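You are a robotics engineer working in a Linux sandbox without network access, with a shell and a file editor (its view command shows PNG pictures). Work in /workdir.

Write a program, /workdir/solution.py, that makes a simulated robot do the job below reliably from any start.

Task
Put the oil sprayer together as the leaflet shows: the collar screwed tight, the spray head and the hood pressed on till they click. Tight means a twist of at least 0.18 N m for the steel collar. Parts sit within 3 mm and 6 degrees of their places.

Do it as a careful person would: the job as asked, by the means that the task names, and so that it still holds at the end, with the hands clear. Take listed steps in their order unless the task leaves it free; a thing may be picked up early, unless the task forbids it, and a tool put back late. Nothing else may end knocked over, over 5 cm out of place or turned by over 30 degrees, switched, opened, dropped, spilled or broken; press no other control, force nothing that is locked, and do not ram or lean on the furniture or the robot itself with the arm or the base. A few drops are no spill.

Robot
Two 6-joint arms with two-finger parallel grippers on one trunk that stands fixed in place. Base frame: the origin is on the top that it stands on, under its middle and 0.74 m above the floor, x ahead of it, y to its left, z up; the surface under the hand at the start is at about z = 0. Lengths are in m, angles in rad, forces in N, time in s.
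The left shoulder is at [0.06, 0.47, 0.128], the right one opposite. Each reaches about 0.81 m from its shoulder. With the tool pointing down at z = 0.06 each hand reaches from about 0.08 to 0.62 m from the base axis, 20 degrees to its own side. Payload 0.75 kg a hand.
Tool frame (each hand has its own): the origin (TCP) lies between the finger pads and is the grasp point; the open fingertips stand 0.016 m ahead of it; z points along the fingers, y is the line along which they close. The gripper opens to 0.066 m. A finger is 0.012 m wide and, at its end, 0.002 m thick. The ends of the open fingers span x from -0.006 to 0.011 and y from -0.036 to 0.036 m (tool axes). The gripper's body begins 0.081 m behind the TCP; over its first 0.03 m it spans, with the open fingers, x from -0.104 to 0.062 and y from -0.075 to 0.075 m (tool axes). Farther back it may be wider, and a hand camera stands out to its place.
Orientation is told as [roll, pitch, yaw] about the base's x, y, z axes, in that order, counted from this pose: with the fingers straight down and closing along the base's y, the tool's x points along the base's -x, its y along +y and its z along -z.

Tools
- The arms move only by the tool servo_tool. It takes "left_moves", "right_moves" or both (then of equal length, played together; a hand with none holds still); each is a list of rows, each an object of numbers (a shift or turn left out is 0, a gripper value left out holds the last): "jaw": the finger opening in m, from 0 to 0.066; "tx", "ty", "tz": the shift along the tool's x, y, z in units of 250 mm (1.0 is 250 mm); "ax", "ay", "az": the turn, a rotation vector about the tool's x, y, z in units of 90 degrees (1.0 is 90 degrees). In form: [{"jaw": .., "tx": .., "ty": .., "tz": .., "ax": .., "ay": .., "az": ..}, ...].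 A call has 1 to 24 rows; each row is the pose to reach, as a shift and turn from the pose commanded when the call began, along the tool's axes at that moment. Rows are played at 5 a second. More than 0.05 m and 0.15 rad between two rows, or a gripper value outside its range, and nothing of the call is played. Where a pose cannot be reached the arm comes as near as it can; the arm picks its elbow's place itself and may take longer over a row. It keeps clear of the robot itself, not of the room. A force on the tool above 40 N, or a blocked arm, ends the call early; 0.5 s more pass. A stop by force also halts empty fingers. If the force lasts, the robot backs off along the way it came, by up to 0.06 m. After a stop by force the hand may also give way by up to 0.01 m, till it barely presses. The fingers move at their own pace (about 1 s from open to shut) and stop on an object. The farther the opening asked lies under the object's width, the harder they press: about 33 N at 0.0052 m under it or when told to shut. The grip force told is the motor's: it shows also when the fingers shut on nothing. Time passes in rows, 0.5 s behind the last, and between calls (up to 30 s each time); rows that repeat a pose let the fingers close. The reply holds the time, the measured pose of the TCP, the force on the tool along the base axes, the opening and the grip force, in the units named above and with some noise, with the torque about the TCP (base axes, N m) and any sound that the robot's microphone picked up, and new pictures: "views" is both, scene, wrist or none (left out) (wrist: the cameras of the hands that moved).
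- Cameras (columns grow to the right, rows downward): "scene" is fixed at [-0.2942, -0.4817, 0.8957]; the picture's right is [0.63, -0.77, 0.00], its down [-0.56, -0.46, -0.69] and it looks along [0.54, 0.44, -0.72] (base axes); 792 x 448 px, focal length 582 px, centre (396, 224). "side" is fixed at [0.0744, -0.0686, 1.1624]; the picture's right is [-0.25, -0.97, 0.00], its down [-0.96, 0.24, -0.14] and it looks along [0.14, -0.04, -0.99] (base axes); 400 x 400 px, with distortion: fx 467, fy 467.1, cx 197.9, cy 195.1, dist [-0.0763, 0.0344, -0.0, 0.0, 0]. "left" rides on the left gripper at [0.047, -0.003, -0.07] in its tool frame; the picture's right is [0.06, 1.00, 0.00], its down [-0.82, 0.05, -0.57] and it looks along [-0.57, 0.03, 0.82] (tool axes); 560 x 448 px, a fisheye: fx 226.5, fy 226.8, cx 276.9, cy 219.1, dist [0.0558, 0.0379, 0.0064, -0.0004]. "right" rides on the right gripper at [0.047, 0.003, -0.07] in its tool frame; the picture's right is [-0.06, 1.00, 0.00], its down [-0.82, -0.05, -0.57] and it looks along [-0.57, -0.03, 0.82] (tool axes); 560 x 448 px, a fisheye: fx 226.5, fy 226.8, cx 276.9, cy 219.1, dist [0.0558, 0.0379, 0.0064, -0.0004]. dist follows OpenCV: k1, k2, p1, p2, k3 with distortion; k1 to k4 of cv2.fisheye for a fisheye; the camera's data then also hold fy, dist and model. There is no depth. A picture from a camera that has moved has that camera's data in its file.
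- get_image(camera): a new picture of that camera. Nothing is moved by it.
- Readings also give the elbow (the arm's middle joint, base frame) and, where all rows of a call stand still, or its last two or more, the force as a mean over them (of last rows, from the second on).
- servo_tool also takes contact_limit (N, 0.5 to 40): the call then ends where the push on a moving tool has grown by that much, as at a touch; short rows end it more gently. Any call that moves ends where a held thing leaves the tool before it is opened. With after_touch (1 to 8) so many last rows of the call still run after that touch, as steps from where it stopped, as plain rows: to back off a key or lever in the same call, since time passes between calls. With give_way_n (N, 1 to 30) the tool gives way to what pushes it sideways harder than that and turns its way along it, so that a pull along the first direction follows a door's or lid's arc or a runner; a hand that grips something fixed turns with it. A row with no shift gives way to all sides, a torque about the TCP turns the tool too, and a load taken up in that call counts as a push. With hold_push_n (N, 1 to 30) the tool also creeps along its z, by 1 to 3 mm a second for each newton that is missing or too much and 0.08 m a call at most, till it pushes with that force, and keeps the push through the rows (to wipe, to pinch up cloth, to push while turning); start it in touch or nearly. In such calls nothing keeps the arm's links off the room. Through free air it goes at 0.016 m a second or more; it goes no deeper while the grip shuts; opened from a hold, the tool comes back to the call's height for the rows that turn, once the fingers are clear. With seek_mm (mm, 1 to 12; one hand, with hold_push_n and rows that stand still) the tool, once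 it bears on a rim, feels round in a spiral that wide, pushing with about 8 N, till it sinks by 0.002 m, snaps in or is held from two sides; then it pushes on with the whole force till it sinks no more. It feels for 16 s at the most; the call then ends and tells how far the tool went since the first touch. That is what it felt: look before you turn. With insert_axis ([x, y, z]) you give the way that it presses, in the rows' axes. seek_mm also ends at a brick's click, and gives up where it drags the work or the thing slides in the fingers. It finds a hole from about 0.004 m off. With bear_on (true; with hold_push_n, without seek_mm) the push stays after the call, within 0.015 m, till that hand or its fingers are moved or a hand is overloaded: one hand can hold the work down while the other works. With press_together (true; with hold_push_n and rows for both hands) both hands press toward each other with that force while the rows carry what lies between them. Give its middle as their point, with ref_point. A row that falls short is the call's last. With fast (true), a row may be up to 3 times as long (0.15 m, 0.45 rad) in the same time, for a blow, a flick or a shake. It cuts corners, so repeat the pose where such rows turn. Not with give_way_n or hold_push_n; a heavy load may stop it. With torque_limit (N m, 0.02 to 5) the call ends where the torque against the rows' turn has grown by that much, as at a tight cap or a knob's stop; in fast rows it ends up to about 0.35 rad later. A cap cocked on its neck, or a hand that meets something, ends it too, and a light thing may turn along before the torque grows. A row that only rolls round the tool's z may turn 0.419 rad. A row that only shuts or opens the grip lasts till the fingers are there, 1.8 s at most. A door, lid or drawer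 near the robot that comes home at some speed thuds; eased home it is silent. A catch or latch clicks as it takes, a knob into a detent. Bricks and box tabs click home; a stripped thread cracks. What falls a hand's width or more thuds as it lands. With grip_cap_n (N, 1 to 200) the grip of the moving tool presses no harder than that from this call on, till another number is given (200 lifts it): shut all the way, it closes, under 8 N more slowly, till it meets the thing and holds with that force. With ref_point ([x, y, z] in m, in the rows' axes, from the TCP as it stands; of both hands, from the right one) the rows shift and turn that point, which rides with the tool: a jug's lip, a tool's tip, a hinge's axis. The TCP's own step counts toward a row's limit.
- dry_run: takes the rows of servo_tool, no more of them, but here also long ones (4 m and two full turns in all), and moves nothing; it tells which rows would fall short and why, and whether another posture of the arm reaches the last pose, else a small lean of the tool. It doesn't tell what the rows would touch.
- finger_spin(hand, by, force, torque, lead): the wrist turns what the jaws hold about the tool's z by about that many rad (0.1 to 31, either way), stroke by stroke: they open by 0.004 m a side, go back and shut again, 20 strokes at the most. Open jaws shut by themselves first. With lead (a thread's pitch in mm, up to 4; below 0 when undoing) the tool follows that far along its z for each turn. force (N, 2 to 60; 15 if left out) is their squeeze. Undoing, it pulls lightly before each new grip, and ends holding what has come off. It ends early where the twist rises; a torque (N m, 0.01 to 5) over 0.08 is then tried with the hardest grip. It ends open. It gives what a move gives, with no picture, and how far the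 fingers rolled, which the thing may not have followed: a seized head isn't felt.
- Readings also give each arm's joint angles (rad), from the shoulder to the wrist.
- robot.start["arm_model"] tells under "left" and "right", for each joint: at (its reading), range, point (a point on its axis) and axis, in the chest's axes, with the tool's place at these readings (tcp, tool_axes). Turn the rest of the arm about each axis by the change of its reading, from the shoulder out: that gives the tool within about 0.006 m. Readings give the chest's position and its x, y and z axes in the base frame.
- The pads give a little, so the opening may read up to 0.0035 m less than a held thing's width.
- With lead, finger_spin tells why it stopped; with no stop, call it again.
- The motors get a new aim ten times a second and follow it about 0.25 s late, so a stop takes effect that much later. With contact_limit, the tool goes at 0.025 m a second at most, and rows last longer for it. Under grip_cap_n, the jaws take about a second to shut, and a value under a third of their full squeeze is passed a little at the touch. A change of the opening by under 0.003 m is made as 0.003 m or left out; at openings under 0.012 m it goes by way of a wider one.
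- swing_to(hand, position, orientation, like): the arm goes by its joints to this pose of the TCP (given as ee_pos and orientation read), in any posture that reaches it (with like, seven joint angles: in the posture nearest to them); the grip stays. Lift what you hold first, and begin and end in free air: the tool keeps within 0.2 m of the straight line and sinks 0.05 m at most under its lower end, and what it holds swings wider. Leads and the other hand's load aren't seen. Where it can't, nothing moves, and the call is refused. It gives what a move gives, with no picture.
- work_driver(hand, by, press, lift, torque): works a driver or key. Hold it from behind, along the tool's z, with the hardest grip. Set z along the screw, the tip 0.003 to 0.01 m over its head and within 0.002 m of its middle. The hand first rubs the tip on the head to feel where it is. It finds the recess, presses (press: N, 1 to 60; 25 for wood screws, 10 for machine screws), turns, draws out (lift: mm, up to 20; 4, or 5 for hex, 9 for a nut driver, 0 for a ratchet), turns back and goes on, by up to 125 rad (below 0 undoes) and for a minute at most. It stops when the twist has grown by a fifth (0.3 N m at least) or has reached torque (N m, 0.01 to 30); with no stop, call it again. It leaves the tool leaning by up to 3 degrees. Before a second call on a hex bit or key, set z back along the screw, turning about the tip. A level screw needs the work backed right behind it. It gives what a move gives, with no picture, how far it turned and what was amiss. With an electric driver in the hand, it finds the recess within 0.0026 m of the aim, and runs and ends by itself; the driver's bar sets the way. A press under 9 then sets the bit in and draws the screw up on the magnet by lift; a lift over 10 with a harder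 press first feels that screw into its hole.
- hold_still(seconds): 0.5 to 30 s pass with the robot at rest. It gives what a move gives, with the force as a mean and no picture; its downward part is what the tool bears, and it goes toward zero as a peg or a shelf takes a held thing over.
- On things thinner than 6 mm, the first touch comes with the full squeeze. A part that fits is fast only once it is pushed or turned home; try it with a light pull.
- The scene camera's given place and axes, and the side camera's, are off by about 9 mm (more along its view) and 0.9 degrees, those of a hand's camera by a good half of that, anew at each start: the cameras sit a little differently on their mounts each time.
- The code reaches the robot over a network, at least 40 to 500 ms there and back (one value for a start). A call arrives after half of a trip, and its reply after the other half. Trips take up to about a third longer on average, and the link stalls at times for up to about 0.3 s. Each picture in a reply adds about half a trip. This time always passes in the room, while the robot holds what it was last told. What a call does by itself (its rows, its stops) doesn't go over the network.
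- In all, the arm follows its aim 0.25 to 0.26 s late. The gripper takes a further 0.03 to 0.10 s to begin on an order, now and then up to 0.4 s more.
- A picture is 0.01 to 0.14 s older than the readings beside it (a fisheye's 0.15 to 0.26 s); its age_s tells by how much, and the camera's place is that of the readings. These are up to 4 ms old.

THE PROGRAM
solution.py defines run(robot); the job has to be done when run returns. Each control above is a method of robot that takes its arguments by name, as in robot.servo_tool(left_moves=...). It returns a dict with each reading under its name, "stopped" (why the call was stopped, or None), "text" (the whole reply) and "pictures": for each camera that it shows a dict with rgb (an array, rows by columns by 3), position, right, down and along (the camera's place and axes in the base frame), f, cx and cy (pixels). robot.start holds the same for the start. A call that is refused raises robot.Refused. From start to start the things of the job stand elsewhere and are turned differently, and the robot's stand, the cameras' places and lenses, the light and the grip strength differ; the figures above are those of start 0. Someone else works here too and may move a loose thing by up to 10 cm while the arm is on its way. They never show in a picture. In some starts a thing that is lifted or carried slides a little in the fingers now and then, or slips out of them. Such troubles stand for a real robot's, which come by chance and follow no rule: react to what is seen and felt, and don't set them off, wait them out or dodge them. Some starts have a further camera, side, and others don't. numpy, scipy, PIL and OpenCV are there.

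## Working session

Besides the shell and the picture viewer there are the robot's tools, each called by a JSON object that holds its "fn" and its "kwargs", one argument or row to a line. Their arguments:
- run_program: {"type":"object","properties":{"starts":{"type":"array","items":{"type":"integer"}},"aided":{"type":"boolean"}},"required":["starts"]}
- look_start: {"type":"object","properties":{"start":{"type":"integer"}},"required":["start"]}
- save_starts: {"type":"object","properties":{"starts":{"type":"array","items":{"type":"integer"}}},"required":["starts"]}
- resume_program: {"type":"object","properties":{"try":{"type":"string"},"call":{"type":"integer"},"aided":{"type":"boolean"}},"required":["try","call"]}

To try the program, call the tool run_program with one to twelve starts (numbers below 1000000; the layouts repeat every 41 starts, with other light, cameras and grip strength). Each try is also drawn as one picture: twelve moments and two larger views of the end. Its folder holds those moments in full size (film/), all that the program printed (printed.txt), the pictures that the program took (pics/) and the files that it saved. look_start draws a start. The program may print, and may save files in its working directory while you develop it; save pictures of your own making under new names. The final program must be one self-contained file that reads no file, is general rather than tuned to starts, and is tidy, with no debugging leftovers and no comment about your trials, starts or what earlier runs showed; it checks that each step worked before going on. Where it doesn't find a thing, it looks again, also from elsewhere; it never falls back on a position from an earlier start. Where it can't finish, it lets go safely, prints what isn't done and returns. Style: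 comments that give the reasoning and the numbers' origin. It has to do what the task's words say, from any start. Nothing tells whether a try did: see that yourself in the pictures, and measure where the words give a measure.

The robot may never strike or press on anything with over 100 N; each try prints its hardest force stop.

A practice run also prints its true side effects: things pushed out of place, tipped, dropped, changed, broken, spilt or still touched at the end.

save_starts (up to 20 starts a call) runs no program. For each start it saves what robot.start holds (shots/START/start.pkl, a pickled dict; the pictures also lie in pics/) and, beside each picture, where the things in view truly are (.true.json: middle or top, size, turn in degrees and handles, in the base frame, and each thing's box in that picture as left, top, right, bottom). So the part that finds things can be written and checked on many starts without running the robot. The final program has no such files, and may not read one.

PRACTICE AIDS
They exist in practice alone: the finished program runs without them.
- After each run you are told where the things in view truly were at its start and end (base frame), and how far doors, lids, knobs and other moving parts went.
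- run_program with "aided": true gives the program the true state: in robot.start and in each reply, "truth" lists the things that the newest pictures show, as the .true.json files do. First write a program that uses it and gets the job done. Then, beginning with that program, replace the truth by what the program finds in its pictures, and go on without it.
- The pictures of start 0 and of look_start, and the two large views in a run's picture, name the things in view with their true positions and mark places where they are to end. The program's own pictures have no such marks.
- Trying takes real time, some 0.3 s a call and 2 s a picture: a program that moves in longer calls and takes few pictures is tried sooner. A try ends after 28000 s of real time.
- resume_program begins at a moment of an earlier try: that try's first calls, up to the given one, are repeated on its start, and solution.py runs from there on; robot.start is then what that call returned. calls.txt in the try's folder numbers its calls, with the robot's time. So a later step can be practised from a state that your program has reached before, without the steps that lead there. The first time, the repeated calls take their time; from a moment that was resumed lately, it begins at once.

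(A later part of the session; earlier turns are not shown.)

```bash
cd /workdir && ls && wc -l src/* && cat build.py && cat src/00_head.py src/10_arm.py
```

```text
build.py
dev
lay.py
mont.py
pics
runs
shots
solution.py
src
start0
v.png
v2.png
v3.png
   71 src/00_head.py
  257 src/10_arm.py
  142 src/20_view.py
  207 src/30_shapes.py
   94 src/35_fit.py
   79 src/40_search.py
  132 src/50_bench.py
  285 src/60_plan.py
  189 src/70_hands.py
  261 src/80_job.py
 1717 total
"""python3 build.py [run:call] [tail.py ...]: concatenates src/ (and dev tails) into solution.py; no arguments: the final program"""
import glob,sys
t=''.join(open(f).read() for f in sorted(glob.glob('/workdir/src/*.py')))
open('/workdir/dev/prog.py','w').write(t)
args=sys.argv[1:]
if args:
    rp=None
    if ':' in args[0]: a,b=args.pop(0).split(':'); rp=(a,int(b))
    t+=f'\nREPLAY={rp!r}\n'
else: t=''.join(l for l in t.splitlines(True) if not l.rstrip().endswith('#dev'))
for a in args: t+='\n'+open(a).read()
open('/workdir/solution.py','w').write(t.rstrip('\n')+'\n')
compile(t,'s','exec')
"""Puts the oil sprayer together: filter tube, pump, collar, spray head, hood."""
from collections import namedtuple
from contextlib import suppress
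from functools import cache, cached_property
from itertools import product

import cv2
import numpy as np
from scipy.spatial.distance import cdist
from scipy.spatial.transform import Rotation

UP = np.array([0.0, 0.0, 1.0])


class Trouble(Exception):
    """A step did not work out."""


class FellShort(Trouble):
    """An arm could not take a pose from the posture that it was in."""


# ---------------------------------------------------------------- small maths

def unit(v):
    return v / (np.linalg.norm(v, axis=-1, keepdims=True) + 1e-12)


def norm(v):
    return np.linalg.norm(v, axis=-1)


def turn(vector):
    """Rotation matrix of a rotation vector."""
    return cv2.Rodrigues(np.asarray(vector, float))[0]


def turn_of(matrix):
    return Rotation.from_matrix(matrix).as_rotvec()


def rx(a):
    c, s = np.cos(a), np.sin(a)
    return np.array([[1, 0, 0], [0, c, -s], [0, s, c]])


def ry(a):
    c, s = np.cos(a), np.sin(a)
    return np.array([[c, 0, s], [0, 1, 0], [-s, 0, c]])


def rz(a):
    c, s = np.cos(a), np.sin(a)
    return np.array([[c, -s, 0], [s, c, 0], [0, 0, 1]])


def cross(a, b):
    return np.stack([a[..., 1] * b[..., 2] - a[..., 2] * b[..., 1],
                     a[..., 2] * b[..., 0] - a[..., 0] * b[..., 2],
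                     a[..., 0] * b[..., 1] - a[..., 1] * b[..., 0]], -1)


def dot(a, b):
    return (a * b).sum(-1)


def attitude(yaw=0.0, lean=0.0):
    """Tool axes. Without lean the fingers point down, and at yaw 0 the camera looks ahead.
    The lean is about the jaws' line; above 0 it raises the camera's side."""
    return rz(yaw) @ np.diag([-1.0, 1.0, -1.0]) @ ry(lean)


# ---------------------------------------------------------------- the arms

# Link lengths as robot.start["arm_model"] gives them: the elbow's set-off, upper arm,
# forearm, wrist to TCP. The three wrist axes meet in a point.
SET_OFF, UPPER_ARM, FOREARM, HAND = 0.0596, 0.3, 0.3, 0.1995
REAL_JOINTS = [0, 1, 3, 4, 5, 6]      # the readings' third joint is a dummy
OPEN = 0.066
# How far each joint yields to a torque (rad per N m). Shoulder and elbow are measured, by
# pushing down with 22 N; the wrist's motors are half as strong.
YIELD = np.array([0.003, 0.003, 0.003, 0.006, 0.006, 0.006])


def row(shift=(0, 0, 0), swing=(0, 0, 0), jaw=None):
    """A servo_tool row from a shift (m) and a turn (rad) in the tool's axes."""
    numbers = dict(zip(("tx", "ty", "tz", "ax", "ay", "az"), np.r_[np.divide(shift, 0.25), np.divide(swing, np.pi / 2)].tolist()))
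    return numbers if jaw is None else dict(numbers, jaw=float(jaw))


class Arm:
    """One arm: what its motors read, where it truly is, and how to get it somewhere."""

    def __init__(self, rig, name):
        self.rig, self.name = rig, name
        self.side = 1 if name == "left" else -1
        model = rig.reply["arm_model"][name]
        self.shoulder = np.add(model["point"][1], rig.reply["chest position"]).round(3)
        # The left arm's roll joints count the other way round.
        self.sign = np.array([-1, 1, 1, -1, 1, -1]) if name == "left" else np.ones(6)
        self.limit = np.abs(np.array(model["range"])[REAL_JOINTS]) * [-1, 1]
        self.limit[2, 0] *= -1
        # Found by calibrate(): six joint offsets, the camera's shift and turn on its
        # mount, and the give of shoulder, elbow and wrist per N m.
        self.errors = np.zeros(15)
        self.mount = None
        self.q = np.array(rig.reply[name + "_joint angles"])[REAL_JOINTS] * self.sign
        self.read()
        self.way = np.zeros(6)        # which way each joint last turned
        self.opening = OPEN
        self.load = None              # the part in the fingers, in the tool's frame
        self.way_out = None           # while it is down among things: the pose it came from

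    # -- kinematics

    def chain(self, q):
        """Shoulder, elbow and wrist, the joint axes, and the TCP's place and axes."""
        r0 = rz(q[0])
        r1 = r0 @ ry(q[1])
        r2 = r1 @ ry(q[2] - np.pi / 2)
        r3 = r2 @ rx(q[3])
        r4 = r3 @ ry(q[4])
        elbow = self.shoulder + r1 @ [SET_OFF, 0, UPPER_ARM]
        wrist = elbow + FOREARM * r2[:, 0]
        axes = np.array([UP, r0[:, 1], r0[:, 1], r2[:, 0], r3[:, 1], r4[:, 0]])
        return elbow, wrist, axes, wrist + HAND * r4[:, 0], r4 @ rx(q[5]) @ ry(np.pi / 2)

    def inverse(self, place, axes):
        """Joint angles of a pose, with the wrist bent either way; none beyond reach."""
        w = place - HAND * axes[:, 2] - self.shoulder
        out, far, bone = np.hypot(w[0], w[1]), norm(w), np.hypot(SET_OFF, UPPER_ARM)
        cosine = (far ** 2 + bone ** 2 - FOREARM ** 2) / (2 * far * bone)
        if cosine > 1:
            return []
        rise = np.arctan2(w[2], out) + np.arccos(cosine)
        q0, q1 = np.arctan2(w[1], w[0]), np.arctan2(UPPER_ARM, SET_OFF) - rise
        dip = -np.arctan2(w[2] - bone * np.sin(rise), out - bone * np.cos(rise))
        m = (rz(q0) @ ry(dip)).T @ axes @ ry(-np.pi / 2)
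        return [np.array([q0, q1, dip - q1 + np.pi / 2, np.arctan2(s * m[1, 0], -s * m[2, 0]),
                          s * np.arccos(np.clip(m[0, 0], -1, 1)), np.arctan2(s * m[0, 1], s * m[0, 2])])
                for s in (1, -1)]

    def weight_torque(self, q):
        """The arm's weight on its joints (N m), from rough link masses."""
        elbow, wrist, axes, place, _ = self.chain(q)
        origins = np.array([self.shoulder, self.shoulder, elbow, wrist, wrist, wrist])
        torque = np.zeros(6)
        for n, mass, centre in ((2, 0.8, (self.shoulder + elbow) / 2), (3, 0.75, (elbow + wrist) / 2),
                                (6, 0.9, 0.58 * wrist + 0.42 * place)):
            torque[:n] += dot(cross(centre - origins[:n], -9.81 * mass * UP), axes[:n])
        return torque

    def slip(self, torque, errors=None):
        """True joint angles less the read ones."""
        e = self.errors if errors is None else errors
        return e[:6] + np.array([0, e[12], e[13], 0, e[14], 0]) * torque

    def pose(self, q=None, slip=None):
        """The TCP's true place and axes at these readings."""
        q = self.q if q is None else q
        place, axes = self.chain(q + (self.slip(self.weight_torque(q)) if slip is None else slip))[3:]
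        return self.rig.level @ place + self.rig.lift, self.rig.level @ axes

    def solve(self, place, axes, like, margin=0.04):
        """The readings at which the TCP truly has this pose, with the wrist nearest to
        `like`; None if there are none."""
        back = self.rig.level.T
        both = self.inverse(back @ (place - self.rig.lift), back @ axes)
        if not both:
            return None
        q = min(both, key=lambda q: np.abs(q - like)[3:5].sum())
        q = q - self.slip(self.weight_torque(q))
        inside = (q > self.limit[:, 0] + margin) & (q < self.limit[:, 1] - margin)
        return q if inside.all() else None

    # -- readings

    def read(self):
        reply, name = self.rig.reply, self.name
        axes = Rotation.from_euler("xyz", reply[name + "_orientation"]).as_matrix() @ attitude()
        self.as_read = np.array(reply[name + "_ee_pos"]), axes
        self.q = self.exact(*self.as_read, np.array(reply[name + "_joint angles"])[REAL_JOINTS] * self.sign)
        self.gap = reply[name + "_finger_gap"]
        self.force = np.array(reply[name + "_force"]) #dev
        self.twist = reply[name + "_wrist_torque"][2]

    def jacobian(self, q, point=np.zeros(3)):
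        """How each joint shifts a point that rides with the tool, and turns the tool."""
        elbow, wrist, joint_axes, place, axes = self.chain(q)
        origins = np.array([self.shoulder, self.shoulder, elbow, wrist, wrist, wrist])
        return np.vstack([cross(joint_axes, place + axes @ point - origins).T, joint_axes.T])

    def exact(self, place, axes, q):
        """Sharpens joint readings (2 mrad steps) by the TCP's pose (0.1 mm steps)."""
        now, now_axes = self.chain(q)[3:]
        rows = np.vstack([self.jacobian(q) * np.repeat([1, 0.2], 3)[:, None], 0.05 * np.eye(6)])
        miss = np.r_[place - now, 0.2 * turn_of(axes @ now_axes.T), np.zeros(6)]
        return q + np.linalg.lstsq(rows, miss, rcond=None)[0]

    # -- moving

    def play(self, q):
        """How far each joint rests behind its command, from friction (rad). Measured by
        turning the joints to and fro; the shoulder's grows with its load."""
        return np.array([0.0015, 0.007 + 0.0017 * self.weight_torque(q)[1], 0.0065, 0.0012, 0.0028, 0.001])

    def follow(self, path):
        """Takes the joints through the readings in `path`. Each command leads its joint by
        the joint's play, so that a joint that turns round does not stand idle. At the end
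        the lead is taken back, or the arm would creep on by 0.3 mm a second."""
        for first in range(0, len(path), 22):
            at, way, aims = self.q, np.zeros(6), []
            for q in path[first:first + 22]:
                moves = np.abs(q - at) > 0.0008
                way, at = np.where(moves, np.sign(q - at), way), np.where(moves, q, at)
                aims.append(at + way * self.play(at))
            self.way = np.where(way != 0, way, self.way)
            start, start_axes = self.chain(self.q)[3:]
            poses = [self.chain(aim)[3:] for aim in aims + [aims[-1], at]]
            self.servo([row(start_axes.T @ (place - start), turn_of(start_axes.T @ axes)) for place, axes in poses])

    def servo(self, rows, **options):
        """Plays rows. Any stop is trouble, but for one on a torque limit that was asked for."""
        reply = self.rig.call("servo_tool", **{self.name + "_moves": rows}, **options)
        stop = reply["stopped"] or ""
        if "left the tool" in stop:
            self.load = None
        if stop and not ("torque_limit" in options and "torque" in stop):
            raise Trouble(f"the {self.name} arm was {stop.split(';')[0]}")
        if "out of reach" in reply["text"]:
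            raise FellShort(f"the {self.name} arm fell short")
        return reply

    def line_path(self, place, axes, step=0.025):
        """Readings along a straight line to a true pose."""
        here, here_axes = self.pose()
        swing = turn_of(axes @ here_axes.T)
        count = int(max(norm(place - here) / step, norm(swing) / 0.1)) + 1
        path = [self.q]
        for share in np.arange(1, count + 1) / count:
            q = self.solve(here + share * (place - here), turn(share * swing) @ here_axes, path[-1])
            if q is None or np.abs(q - path[-1]).max() > 0.35:
                raise Trouble(f"the {self.name} arm cannot follow the line")
            path.append(q)
        return path[1:]

    def joint_path(self, goal, start=None):
        """Readings along a straight line in joint angles, within a row's limits."""
        start = self.q if start is None else start
        poses = [self.chain(start + share * (goal - start))[3:] for share in np.linspace(0, 1, 9)]
        pace = max(max(norm(b[0] - a[0]) / 0.025, norm(turn_of(a[1].T @ b[1])) / 0.11)
                   for a, b in zip(poses, poses[1:]))
        count = int(8 * pace) + 1
        return [start + (goal - start) * k / count for k in range(1, count + 1)]

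    def line(self, place, axes, step):
        """Goes straight to a true pose, by `step` a row."""
        self.follow(self.line_path(place, axes, step))

    def settle(self, place, axes, point=np.zeros(3), across=0.0009, height=0.0015):
        """Corrects until a point that rides with the tool is where this pose puts it, to
        within `across` and `height`, and the tool's axes are right to a degree. A joint that
        turns round lands off by up to a third of its play, so each correction uses the set
        of joints that promises the least error."""
        weights = 1 / np.array([across, across, height, 0.02, 0.02, 0.02])
        for _ in range(5):
            now, now_axes = self.pose()
            miss = weights * np.r_[place + axes @ point - now - now_axes @ point, turn_of(axes @ now_axes.T)]
            if norm(miss) < 1:
                return
            rows, options = weights[:, None] * self.jacobian(self.q, point), []
            for used in product((0, 1), repeat=6):
                step = np.linalg.lstsq(np.vstack([rows * used, 10 * np.eye(6)]), np.r_[miss, np.zeros(6)], rcond=None)[0]
                scatter = norm(rows.T) * used * (0.0005 + 0.2 * self.play(self.q) * (step * self.way < 0))
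                options.append((np.hypot(norm(rows @ step - miss), norm(scatter)), step))
            self.follow(self.joint_path(self.q + min(options[1:], key=lambda option: option[0])[1]))
        say('settle failed',miss/weights*1000) #dev

    def press(self, place, axes, force):
        """Goes to a pose and bears down there. The arm yields a mm per newton,
        so each joint is led by what it will yield; that keeps the tool from tilting. The
        push is taken back in the same call."""
        goal = self.line_path(place, axes)[-1]
        lead = YIELD * (self.jacobian(self.q)[:3].T @ (-force * UP))
        path = [self.q + share * (goal + lead - self.q) for share in np.linspace(0.1, 1, 10)]
        self.follow(path + [goal + share * lead for share in (1, 1, 1, 1, 1, 0.75, 0.5, 0.25, 0)])

    def open(self, gap=None):
        """Opens the jaws; as far as the last time, if no gap is given."""
        self.opening = gap or self.opening
        self.servo([row(jaw=self.opening)] * 4, grip_cap_n=200)

    def shut(self, force=200):
        self.servo([row(jaw=0.0)] * 4, grip_cap_n=force)

    def holds(self, width):
        """The pads give, so the opening reads up to 3.5 mm less than the width held."""
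        return -0.005 < self.gap - width < 0.002

    def look(self):
        """A picture from this hand, with the readings of that moment."""
        return View(self, self.servo([row()], views="wrist")["pictures"][self.name])


class Rig:
    """The robot, with its last reply."""

    def __init__(self, robot):
        self.robot, self.reply = robot, robot.start
        self.heard = ""      # the sounds since this was last emptied
        # The calibrated arms agree with each other, but the table may lie a few mm and
        # mrad off in their frame. This turn and shift put it at z = 0.
        self.level, self.lift = np.eye(3), np.zeros(3)
        self.arms = [Arm(self, "left"), Arm(self, "right")]

    def call(self, tool, **arguments):
        try:
            self.reply = getattr(self.robot, tool)(**arguments)
        except self.robot.Refused as refusal:
            raise Trouble(f"a call was refused: {refusal}") from None
        self.heard += self.reply.get("heard") or ""
        for arm in self.arms:
            arm.read()
        return self.reply

    def other(self, arm):
        return self.arms[arm is self.arms[0]]
```

```bash
cd /workdir && cat src/20_view.py src/30_shapes.py
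```

```text
# ---------------------------------------------------------------- the hand cameras

# A finger's cross sections, measured with the other hand's camera: z, from x, to x, and
# from and to y outward of the pad (tool axes, m).
FINGER = [(0.016, -0.001, 0.0086, (0.0, 0.0012)), (0.0, -0.007, 0.0117, (0.0015, 0.0083)),
          (-0.035, -0.0202, 0.0185, (0.0049, 0.0239)), (-0.042, -0.023, 0.028, (0.005, 0.026)),
          (-0.056, -0.022, 0.025, (0.005, 0.027)), (-0.075, -0.02, 0.02, (0.004, 0.027))]
FINGER_CORNERS = np.array([[(x, y, z) for x in xs for y in ys] for z, *xs, ys in FINGER])
LENS_CIRCLE = 265      # pixels; the picture is black from 282 on


class View:
    """A hand camera's picture, with the arm's readings at that moment."""

    def __init__(self, arm, picture):
        self.arm, self.rgb, self.gap, self.q = arm, picture["rgb"], arm.gap, arm.q
        self.focal = np.array([picture["f"], picture.get("fy", picture["f"])])
        self.middle = np.array([picture["cx"], picture["cy"]])
        self.dist = picture["dist"]
        self.torque = arm.weight_torque(self.q)
        place, axes = arm.as_read
        given = np.array([picture["right"], picture["down"], picture["along"]]).T
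        self.given_mount = axes.T @ (picture["position"] - place), axes.T @ given
        if arm.mount is not None:
            self.locate()

    def locate(self, errors=None):
        """Sets the true pose of tool and camera from the arm's calibration."""
        arm = self.arm
        e = arm.errors if errors is None else errors
        self.tcp, self.tool = arm.pose(self.q, arm.slip(self.torque, e))
        self.centre = self.tcp + self.tool @ (arm.mount[0] + e[6:9])
        self.axes = self.tool @ turn(e[9:12]) @ arm.mount[1]

    def bend(self, angle):
        """The fisheye's radius in focal lengths for a ray this far off its axis."""
        k, a2 = self.dist, angle * angle
        return angle * (1 + a2 * (k[0] + a2 * (k[1] + a2 * (k[2] + a2 * k[3]))))

    def project(self, points):
        local = (points - self.centre) @ self.axes
        out = np.hypot(local[..., 0], local[..., 1]) + 1e-12
        scale = self.bend(np.minimum(np.arctan2(out, local[..., 2]), 1.6)) / out
        return self.middle + self.focal * local[..., :2] * scale[..., None]

    @cached_property
    def slopes(self):
        """The slopes of the colours' logarithms, per pixel along rows and columns."""
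        image = np.log(cv2.GaussianBlur(self.rgb.astype(np.float32), (0, 0), 0.6) + 30)
        return cv2.Scharr(image, -1, 1, 0) / 32, cv2.Scharr(image, -1, 0, 1) / 32

    @cached_property
    def free(self):
        """Mask of the pixels that are inside the lens's circle and not hidden by a finger."""
        rows, columns = np.indices(self.rgb.shape[:2])
        mask = (np.hypot(columns - self.middle[0], rows - self.middle[1]) < LENS_CIRCLE).astype(np.uint8)
        for side in (1, -1):
            corners = (FINGER_CORNERS + [0, self.gap / 2, 0]) * [1, side, 1]
            for near, far in zip(corners, corners[1:]):
                pixels = self.project(self.tcp + np.linspace(near, far, 4).reshape(-1, 3) @ self.tool.T)
                cv2.fillConvexPoly(mask, cv2.convexHull(np.int32(pixels)), 0)
        return cv2.erode(mask, np.ones((7, 7), np.uint8), borderValue=0).astype(np.float32)

    def rays(self, pixels):
        """Unit rays in the camera's own axes."""
        flat = (pixels - self.middle) / self.focal
        angles = np.linspace(0, 1.6, 400)
        angle = np.interp(norm(flat), self.bend(angles), angles)[..., None]
        return np.concatenate([unit(flat) * np.sin(angle), np.cos(angle)], -1)


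# The spread to expect of Arm.errors: joints 2 to 3 degrees, the camera's mount 4 mm and
# half a degree (the maker's figures), and a give of a few mrad per N m.
ERROR_SPREAD = np.array([0.04] * 6 + [0.004] * 3 + [0.007] * 3 + [0.001, 0.002, 0.004])


def matches(views):
    """SIFT matches between all pairs of views: view numbers, rays and a weight."""
    sift = cv2.SIFT_create(1500, contrastThreshold=0.01, enable_precise_upscale=True)
    found = []
    for view in views:
        grey = cv2.cvtColor(view.rgb, cv2.COLOR_RGB2GRAY)
        points, codes = sift.detectAndCompute(grey, (cv2.blur(grey, (9, 9)) > 60).astype(np.uint8))
        pixels = np.array([p.pt for p in points])
        found.append((pixels, view.rays(pixels), np.sqrt(codes / codes.sum(1, keepdims=True)),
                      np.array([p.size for p in points])))
    pairs = []
    for i, (pixels, rays, codes, sizes) in enumerate(found):
        for j, (pixels_j, rays_j, codes_j, sizes_j) in enumerate(found[:i]):
            if norm(views[i].tcp - views[j].tcp) + norm(views[i].centre - views[j].centre) < 0.04:
                continue
            alike = codes @ codes_j.T
            each, best = np.arange(len(codes)), alike.argmax(1)
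            top, mutual = alike[each, best], alike.argmax(0)[best] == each
            alike[each, best] = 0
            # Lowe's ratio test; what stays put in the picture is a finger.
            good = mutual & (1 - top < 0.5 * (1 - alike.max(1))) & (norm(pixels - pixels_j[best]) > 12)
            weight = 1 / np.sqrt(1 + (sizes ** 2 + sizes_j[best] ** 2) / 64)
            pairs.append((np.full(good.sum(), i), np.full(good.sum(), j), rays[good], rays_j[best[good]], weight[good]))
    return [np.concatenate(column) for column in zip(*pairs)]


def calibrate(arms, views):
    """Finds both arms' errors: those with which matched rays meet. Returns the matched points."""
    for arm in arms:
        shifts, turns = zip(*[view.given_mount for view in views if view.arm is arm])
        arm.mount = np.mean(shifts, 0), Rotation.from_matrix(turns).mean().as_matrix()
    for view in views:
        view.locate()
    first, second, rays_1, rays_2, weight = matches(views)

    def lines(x):
        for view in views:
            view.locate(x.reshape(2, -1)[arms.index(view.arm)] * ERROR_SPREAD)
        centres, axes = np.array([v.centre for v in views]), np.array([v.axes for v in views])
        return (centres[first], np.einsum("nij,nj->ni", axes[first], rays_1),
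                centres[second], np.einsum("nij,nj->ni", axes[second], rays_2))

    def misses(x):
        """By how many pixels each pair of rays fails to meet."""
        c1, r1, c2, r2 = lines(x)
        n1, n2 = cross(c1 - c2, r1), cross(c1 - c2, r2)
        return views[0].focal[0] * weight * dot(n1, r2) / np.sqrt(dot(n1, n1) + dot(n2, n2) + 1e-6)

    x = np.zeros(2 * len(ERROR_SPREAD))
    for scale in (24, 16, 8, 4, 2, 1, 1):      # pixels: 6 degrees are 24
        miss = misses(x)
        slope = np.array([(misses(x + 1e-3 * e) - miss) / 1e-3 for e in np.eye(len(x))])
        step = np.zeros(len(x))
        for _ in range(8):
            trust = 1 / (1 + ((miss + step @ slope) / scale) ** 2) ** 2 / scale ** 2
            step = -np.linalg.solve((slope * trust) @ slope.T + np.eye(len(x)), (slope * trust) @ miss + x)
        x = x + step
    for arm, errors in zip(arms, x.reshape(2, -1)):
        arm.errors = errors * ERROR_SPREAD
    good = np.abs(misses(x)) < 1.5
    c1, r1, c2, r2 = (part[good] for part in lines(x))
    across = cross(r1, r2)
    depth = dot(cross(c2 - c1, r2), across) / dot(across, across)
    return (c1 + depth[:, None] * r1)[(depth > 0.05) & (norm(across) > 0.15)]


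# ---------------------------------------------------------------- the things' shapes

BOARD_TOP = 0.012


class Lathe:
    """A turned part. Its own z runs up its axis from the middle of its foot."""

    def __init__(self, name, profile, rings=(), slope=0.0, glass=False):
        """profile: its outside as (height, radius) in mm, from the foot up; rings: further
        circles that show, such as a bore's rim; slope: of its axis when it lies (rad)."""
        self.part, self.name, self.slope, self.glass = self, name, slope, glass
        self.profile = np.array(profile) / 1000
        self.rings = np.array(list(rings) if glass else list(profile) + list(rings)) / 1000
        self.walls = np.array([np.r_[a, b] for a, b in zip(self.profile, self.profile[1:]) if b[0] > a[0]])
        self.length, self.radius = self.profile.max(0)

    def distance(self, points):
        """From points to the part's outside; below 0 within it."""
        low, r_low, high, r_high = self.walls.T[:, :, None]
        height = np.clip(points[:, 2], low, high)
        out = norm(points[:, :2]) - r_low - (r_high - r_low) * (height - low) / (high - low)
        return np.where(height == points[:, 2], out, np.hypot(np.maximum(out, 0), points[:, 2] - height)).min(0)

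    def meets(self, eye, points, reach=1.0):
        """Which rays from the eye through the points enter the part, within `reach` of their length."""
        low, r_low, high, r_high = self.walls.T[:, :, None]
        way = points - eye
        ends = (np.array([low + 0.0002, high - 0.0002]) - eye[2]) / (way[:, 2] + 1e-9)
        first, last = np.maximum(ends.min(0), 0), np.minimum(ends.max(0), reach)
        nearest = np.clip(-(way[:, :2] @ eye[:2]) / (dot(way[:, :2], way[:, :2]) + 1e-12), first, last)
        at = eye + nearest[..., None] * way
        radius = r_low + (r_high - r_low) * (at[..., 2] - low) / (high - low)
        return ((first < last) & (norm(at[..., :2]) < radius - 0.0003)).any(0)

    def outline(self, eye, step):
        """The edges seen from the eye: points, the edges' directions, and on which side of
        each the part lies (1 or -1; 0 for an edge within the silhouette)."""
        points, along = [], []
        bearing = np.arctan2(eye[1], eye[0])
        for height, radius in self.rings:
            angle = bearing + np.linspace(0, 2 * np.pi, 2 * int(np.pi * radius / step) + 4, endpoint=False)
            points.append(np.c_[radius * np.cos(angle), radius * np.sin(angle), np.full(len(angle), height)])
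            along.append(np.c_[-np.sin(angle), np.cos(angle), 0 * angle])
        for low, r_low, high, r_high in self.walls:
            cosine = (r_low + (eye[2] - low) * (r_high - r_low) / (high - low)) / (norm(eye[:2]) + 1e-9)
            for angle in bearing + np.arccos(cosine) * np.array([1, -1]) if abs(cosine) < 1 else ():
                a, b = (np.array([r * np.cos(angle), r * np.sin(angle), h]) for h, r in ((low, r_low), (high, r_high)))
                count = int(norm(cross(b - a, unit(a - eye))) / step)
                points.append(a + (np.arange(count)[:, None] + 0.5) / max(count, 1) * (b - a))
                along.append(np.tile(unit(b - a), (count, 1)))
        points, along = np.concatenate(points), np.concatenate(along)
        if not self.glass:
            seen = ~self.meets(eye, points)
            points, along = points[seen], along[seen]
        aside = 0.001 * unit(cross(along, points - eye))
        return points, along, 1.0 * self.meets(eye, points + aside, 9) - self.meets(eye, points - aside, 9)


class Stack:
    """The bottle with the parts that are on it, each with the height of its foot."""

    def __init__(self, seats):
        self.part, self.name, self.seats = BOTTLE, BOTTLE.name, {BOTTLE: 0.0, **seats}
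        self.length = max(seat + part.length for part, seat in self.seats.items())

    def distance(self, points):
        return np.min([part.distance(points - seat * UP) for part, seat in self.seats.items()], 0)

    def meets(self, eye, points, reach=1.0, but=None):
        return np.any([part.meets(eye - seat * UP, points - seat * UP, reach) & (part is not but) & (not part.glass)
                       for part, seat in self.seats.items()], 0)

    def outline(self, eye, step):
        edges = []
        for part, seat in self.seats.items():
            points, along, inside = part.outline(eye - seat * UP, step)
            seen = ~self.meets(eye, points + seat * UP, but=part)
            edges.append((points[seen] + seat * UP, along[seen], inside[seen]))
        return [np.concatenate(column) for column in zip(*edges)]


class Fingers:
    """A hand's two fingers, in its tool frame, as the other hand's camera sees them."""

    length = 0.0

    def __init__(self, gap):
        self.gap = gap

    def meets(self, eye, points, margin=0.0008):
        at = points + np.arange(0, 0.09, 0.0007)[:, None, None] * unit(eye - points)
        z, x0, x1, y0, y1 = np.array([(z, x0, x1, *ys) for z, x0, x1, ys in FINGER[::-1]]).T
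        x0, x1, y0, y1 = (np.interp(at[..., 2], z, edge) for edge in (x0, x1, y0, y1))
        out = np.abs(at[..., 1]) - self.gap / 2
        return (np.min([z[-1] - at[..., 2], at[..., 0] - x0, x1 - at[..., 0], out - y0, y1 - out], 0) > -margin).any(0)

    def outline(self, eye, step):
        """The tips, and the four edges that run straight from each for 51 mm."""
        points, along = [], []
        for side in (1, -1):
            tip, _, root = (FINGER_CORNERS[:3] + [0, self.gap / 2, 0]) * [1, side, 1]
            for a, b in (*zip(tip, root), tip[[1, 3]]):
                points.append(np.linspace(a, b, int(norm(b - a) / step) + 2)[1:-1])
                along.append(np.tile(unit(b - a), (len(points[-1]), 1)))
        points, along = np.concatenate(points), np.concatenate(along)
        seen = ~self.meets(eye, points, -0.0004)
        return points[seen], along[seen], np.zeros(seen.sum())


class Slab:
    """The flat top of the board or the block, with its holes. Its own y is its long way."""

    def __init__(self, name, width, depth, height, corner=0.0, holes=(), pale=0):
        """corner: radius of its corners; pale: 1 if it is paler than what lies round it."""
        self.name, self.half, self.length = name, np.array([width, depth]) / 2, height
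        self.corner, self.holes, self.pale = corner, holes, pale

    def distance(self, points):
        out = np.c_[np.abs(points[:, :2]) - self.half, points[:, 2] - self.length]
        return norm(np.maximum(out, 0)) + np.minimum(out.max(1), 0)

    def meets(self, eye, points):
        corner = np.r_[self.half, self.length]
        ends = (np.array([-corner, corner])[:, None] - eye) / (points - eye + 1e-9)
        return np.maximum(ends.min(0).max(1), 0) < np.minimum(ends.max(0).min(1), 1)

    def outline(self, eye, step):
        points, along = [], []
        for k in range(4):
            out, long = self.half[::(-1) ** k]
            run = np.linspace(-1, 1, int(long / step)) * (long - self.corner)
            points.append(np.c_[0 * run + out, run, 0 * run + self.length] @ rz(k * np.pi / 2).T)
            along.append(np.tile(rz(k * np.pi / 2)[:, 1], (len(run), 1)))
        for y, radius in self.holes:
            angle = np.linspace(0, 2 * np.pi, int(6 * radius / step) + 4, endpoint=False)
            points.append(np.c_[radius * np.cos(angle), y + radius * np.sin(angle), 0 * angle + self.length])
            along.append(np.c_[-np.sin(angle), np.cos(angle), 0 * angle])
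        points = np.concatenate(points)
        return points, np.concatenate(along), np.full(len(points), self.pale)


# Measured in side views of each part held before a hand camera.
BOTTLE = Lathe("bottle", [(0, 26), (83, 26), (96, 17), (112, 17)],
               [(112, 16.5), (112, 14), (101, 17.5), (3, 23.3)], glass=True)
FILTER = Lathe("filter tube", [(0, 12), (92, 12), (92, 16.5), (94, 16.5)], [(93.5, 9.6)], slope=0.05)
PUMP = Lathe("pump", [(0, 2.5), (50, 2.5), (50, 3.5), (56, 8.2), (87, 8.2), (87, 16), (89.5, 16), (89.5, 8),
                      (105, 8), (105, 3.7), (117, 3.7)], slope=0.157)
COLLAR = Lathe("collar", [(0, 22), (20.5, 21.5), (20.5, 14.5), (29, 14.2)], [(29, 10.2), (0, 18.5)])
HEAD = Lathe("spray head", [(0, 10), (19, 9.8)], [(0, 4)])
HOOD = Lathe("hood", [(0, 19), (38.5, 19), (40.5, 17.5)], [(0, 15.2)])
PARTS = [BOTTLE, FILTER, PUMP, COLLAR, HEAD, HOOD]
# Heights of a part's foot over the bottle's foot, from side views: where it first can touch
# what is there, where it comes to rest by its weight, and where it is home.
ENTRY = {FILTER: 0.112, PUMP: 0.114, COLLAR: 0.144, HEAD: 0.144, HOOD: 0.155}
REST = {FILTER: 0.02, PUMP: 0.027, COLLAR: 0.1045, HEAD: 0.143, HOOD: 0.124}
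HOME = {FILTER: 0.02, PUMP: 0.027, COLLAR: 0.0985, HEAD: 0.1355, HOOD: 0.1195}
BOARD = Slab("board", 0.28, 0.56, BOARD_TOP, corner=0.02, pale=1)
BLOCK = Slab("drying block", 0.06, 0.15, 0.04, holes=[(-0.04, 0.013), (0.04, 0.0035)])


class Placed:
    """A shape somewhere: its origin and its axes, in the base frame or in a tool's."""

    def __init__(self, shape, origin, axes, quality=0.0):
        self.shape, self.origin, self.axes, self.quality = shape, np.array(origin, float), axes, quality
        self.axis = axes[:, 2]

    def at(self, height):
        return self.origin + height * self.axis

    @property
    def middle(self):
        return self.at(self.shape.length / 2)

    def moved(self, shift):
        return Placed(self.shape, self.origin + shift, self.axes, self.quality)

    def distance(self, points):
        return self.shape.distance(self.local(points))

    def local(self, points):
        return (points - self.origin) @ self.axes

    def carried(self, place, axes):
        """From a tool's frame to the base frame, the tool being at this pose."""
        return Placed(self.shape, place + axes @ self.origin, axes @ self.axes, self.quality)

    def gripped(self, place, axes):
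        """From the base frame to that of a tool at this pose."""
        return self.carried(-axes.T @ place, axes.T)


STANDING, LYING, INVERTED = "standing", "lying", "upside down"


def resting(shape, way, spot, yaw=0.0):
    """A shape at rest with its middle over a spot (x, y, height of what it rests on)."""
    tilt, lift = 0.0 if way == STANDING else np.pi, shape.length / 2
    if way == LYING:
        tilt = np.pi / 2 - shape.part.slope
        height, radius = shape.part.profile.T
        lift = (radius * np.sin(tilt) + (shape.length / 2 - height) * np.cos(tilt)).max()
    axes = rz(yaw) @ ry(tilt)
    return Placed(shape, spot + lift * UP - shape.length / 2 * axes[:, 2], axes)
```

```bash
cd /workdir && cat src/35_fit.py src/40_search.py
```

```text
# ---------------------------------------------------------------- fitting shapes to pictures

def sample(image, pixels):
    pixels = pixels.astype(np.float32)
    return cv2.remap(image, pixels[..., 0], pixels[..., 1], cv2.INTER_LINEAR)


def evidence(thing, view, reach, others=()):
    """Looks across each edge of a thing, `reach` pixels to either side, in half pixels.
    Returns the edges' points, how a shift of each moves it across in the picture (pixels
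    per m), and the evidence for an edge at each offset: about 1 at a clear one, 0 on average."""
    eye = thing.local(view.centre)
    distance = norm(view.centre - thing.middle)
    points, along, inside = thing.shape.outline(eye, max(3 * distance / view.focal[0], 0.001))
    points, along = thing.origin + points @ thing.axes.T, along @ thing.axes.T
    pixels = view.project(points)
    seen = sample(view.free, pixels[None])[0] > 0.99
    for other in others:
        seen &= ~other.shape.meets(other.local(view.centre), other.local(points))
    if seen.sum() < 4:
        return None
    points, along, inside, pixels = points[seen], along[seen], inside[seen], pixels[seen]
    jacobian = (view.project(points[:, None] + 1e-5 * np.eye(3)) - pixels[:, None]) / 1e-5
    tangent = unit(np.einsum("ni,nij->nj", along, jacobian))
    normal = tangent[:, ::-1] * [1, -1]
    across = np.einsum("nij,nj->ni", jacobian, normal)
    inside = inside * np.sign(dot(across, cross(along, points - view.centre)))
    line = pixels[:, None] + np.arange(-2 * reach, 2 * reach + 1)[:, None] / 2 * normal[:, None]
    du, dv = sample(view.slopes[0], line), sample(view.slopes[1], line)
    step = du * normal[:, None, :1] + dv * normal[:, None, 1:]
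    slant = du * tangent[:, None, :1] + dv * tangent[:, None, 1:]

    def peaks(value, rest):
        """Scaled by the greatest within 2 pixels, so that faint edges count like strong ones."""
        return value / (cv2.dilate(np.abs(value), np.ones((1, 9), np.uint8)) + rest)

    # The floors are the slopes that grain of wood and of the picture reach.
    found = peaks(dot(step, step), 4 * dot(slant, slant) + 0.02 ** 2)
    # All parts are bluer than wood, which tells their silhouettes from their shadows' edges.
    before_wood = unit(points - view.centre)[:, 2] < -0.4
    found += 0.5 * (inside * before_wood)[:, None] * peaks(step[..., 2] - step[..., 0], 0.015)
    free = sample(view.free, line)
    found = free * (found - (found * free).sum(1, keepdims=True) / free.sum(1, keepdims=True))
    return points, across, found


def fit(thing, views, spread, pivot, others=(), blur=0.5, rounds=2):
    """Moves a thing so that its edges meet those in the views. Each row of `spread` is a
    way in which it may be off, at one standard deviation: a shift, then a turn about the
    pivot. The result's quality is the mean evidence along its edges."""
    random = np.random.default_rng(0)
    start, x, width = thing, np.zeros(len(spread)), 1.5
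    for _ in range(rounds):
        slopes, tables = [], []
        scale = max(view.focal[0] / norm(view.centre - pivot) for view in views)
        size = norm(spread[:, :3]) + norm(spread[:, 3:]) * norm(thing.origin - pivot)
        reach = int(np.clip(2 * width * scale * size.max(), 7, 40))
        for view in views:
            seen = evidence(thing, view, reach, others)
            if seen:
                points, across, found = seen
                slopes.append(np.c_[across, cross(points - pivot, across)] @ spread.T)
                tables.append(found)
        if not tables:
            return Placed(thing.shape, thing.origin, thing.axes, 0.0)
        slopes, table = 2 * np.concatenate(slopes), np.concatenate(tables).astype(np.float32)
        rows = np.arange(len(table), dtype=np.float32)[:, None]

        def gain(tries, table):
            columns = (slopes @ (tries - x).T + 2 * reach).astype(np.float32)
            return cv2.remap(table, columns, rows + 0 * columns, cv2.INTER_LINEAR).mean(0)

        # The cross-entropy method: the best tries of each batch shape the next one, and
        # the evidence is blurred as much as the tries lie apart.
        best, root = x, width * np.eye(len(x))
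        for count in (600, 300, 150, 100, 100, 100):
            tries = best + np.r_[np.zeros((1, len(x))), random.normal(size=(count, len(x)))] @ root.T
            apart = np.sqrt(((slopes @ root) ** 2).sum(1).mean()) * count ** (-1 / len(x))
            gains = gain(tries, cv2.GaussianBlur(table, (0, 1), np.hypot(2 * blur, apart)))
            order = np.argsort(0.004 * dot(tries, tries) - gains)
            best, elite = tries[order[:3]].mean(0), tries[order[:12]] - tries[order[0]]
            root = np.linalg.cholesky(0.8 * elite.T @ elite / 12 + 0.05 * root @ root.T)
        quality = gain(best[None], cv2.GaussianBlur(table, (0, 1), 2 * blur))[0] * len(table) / (len(table) + 15)
        x, width = best, 0.3 * width
        shift, swing = x @ spread[:, :3], turn(x @ spread[:, 3:])
        thing = Placed(start.shape, pivot + shift + swing @ (start.origin - pivot), swing @ start.axes, quality)
    return thing


def freedom(shifts=(), turns=()):
    """A spread for fit() from shifts and turns, each a vector as long as its deviation."""
    return np.array([np.r_[s, 0, 0, 0] for s in shifts] + [np.r_[0, 0, 0, t] for t in turns])


# ---------------------------------------------------------------- searching the table

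CELL = 0.003
GRID = np.stack(np.meshgrid(np.arange(-0.06, 0.6, CELL), np.arange(-0.48, 0.48, CELL), indexing="ij"), -1)


def on_grid(height):
    return np.c_[GRID.reshape(-1, 2), np.full(GRID.size // 2, height)]


class Chart:
    """The edges in several views, laid over each other on level planes. Only what truly
    lies at a plane's height falls on the same cells in all of them."""

    PIXELS, SPAN = 480, 3.0       # each view is redrawn as if looking straight down, 56 degrees to a side

    def __init__(self, views):
        self.views, self.planes = views, {}
        self.fields = [self.field(view) for view in views]

    def field(self, view):
        """Per pixel: the edge's direction as a doubled angle, the way to the bluer side, and a weight."""
        ticks = ((np.arange(self.PIXELS // 4) + 0.5) * 4 / self.PIXELS - 0.5) * self.SPAN
        rays = np.stack(np.broadcast_arrays(ticks[:, None], ticks[None], -1.0), -1)
        pixels = cv2.resize(view.project(view.centre + rays), (self.PIXELS, self.PIXELS))
        image = np.log(cv2.GaussianBlur(sample(view.rgb, pixels).astype(np.float32), (0, 0), 0.7) + 30)
        dx, dy = cv2.Scharr(image, -1, 0, 1) / 32, cv2.Scharr(image, -1, 1, 0) / 32
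        xx, yy, xy = dot(dx, dx), dot(dy, dy), dot(dx, dy)
        blue = np.dstack([dx[..., 2] - dx[..., 0], dy[..., 2] - dy[..., 0]])
        weight = cv2.erode(sample(view.free, pixels), np.ones((3, 3))) * cv2.resize(norm(rays) ** -3, pixels.shape[:2])
        return np.float32(np.dstack([np.dstack([xx - yy, 2 * xy]) / (xx + yy + 0.03 ** 2)[..., None],
                                     blue / (norm(blue) + 0.02)[..., None]]) * weight[..., None]), np.float32(weight)

    def plane(self, height):
        level = round(height / 0.004)
        if level not in self.planes:
            total, weights = 0, 0.3
            for view, (field, weight) in zip(self.views, self.fields):
                scale = self.PIXELS / self.SPAN / max(view.centre[2] - level * 0.004, 0.03)
                row, column = (GRID[0, 0] - view.centre[:2]) * scale + self.PIXELS / 2 - 0.5
                warp = np.array([[CELL * scale, 0, column], [0, CELL * scale, row]])
                how = dict(dsize=GRID.shape[1::-1], flags=cv2.INTER_LINEAR | cv2.WARP_INVERSE_MAP)
                total = total + cv2.warpAffine(cv2.blur(field, (3, 3)), warp, **how)
                weights = weights + cv2.warpAffine(weight, warp, **how)
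            self.planes[level] = np.ascontiguousarray((total / weights[..., None]).transpose(2, 0, 1))
        return self.planes[level]

    def match(self, thing):
        """How well the outline of a thing at x = y = 0, seen from above, suits each cell."""
        eye = np.array([0.0, 0.001, 0.3])
        size = max(getattr(thing.shape, "half", [0.0]))
        points, along, inside = thing.shape.outline(thing.local(eye), 0.005 + size / 15)
        points, along = thing.origin + points @ thing.axes.T, along @ thing.axes.T
        level = np.abs(along[:, 2]) < 0.6
        score = np.zeros(GRID.shape[:2], np.float32)
        for point, (x, y), side in zip(points[level], unit(along[level, :2]), inside[level]):
            kernel = np.float32([y * y - x * x, -2 * x * y, -side * y, side * x])
            i, j = np.round(point[:2] / CELL).astype(int)
            score += np.roll(np.tensordot(kernel, self.plane(point[2]), 1), (-i, -j), (0, 1))
        return score / level.sum()

    def peaks(self, things, allowed=True, count=1):
        """The best places for any of these things, each a centimetre clear of the better ones."""
        scores = np.array([self.match(thing) for thing in things])
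        best, found = np.where(allowed, scores.max(0), -1), []
        for _ in range(count):
            cell = np.unravel_index(best.argmax(), best.shape)
            if best[cell] > 0:
                thing = things[scores[:, cell[0], cell[1]].argmax()]
                found.append(Placed(thing.shape, thing.origin + np.r_[GRID[cell], 0], thing.axes, best[cell]))
                best[found[-1].distance(on_grid(thing.middle[2])).reshape(best.shape) < 0.01] = -1
        return found


def nearest_views(views, point, count=8):
    merit = [sample(view.free, view.project(point)[None, None])[0, 0] / norm(view.centre - point) for view in views]
    return [views[k] for k in np.argsort(merit)[::-1][:count] if merit[k] > 0]
```

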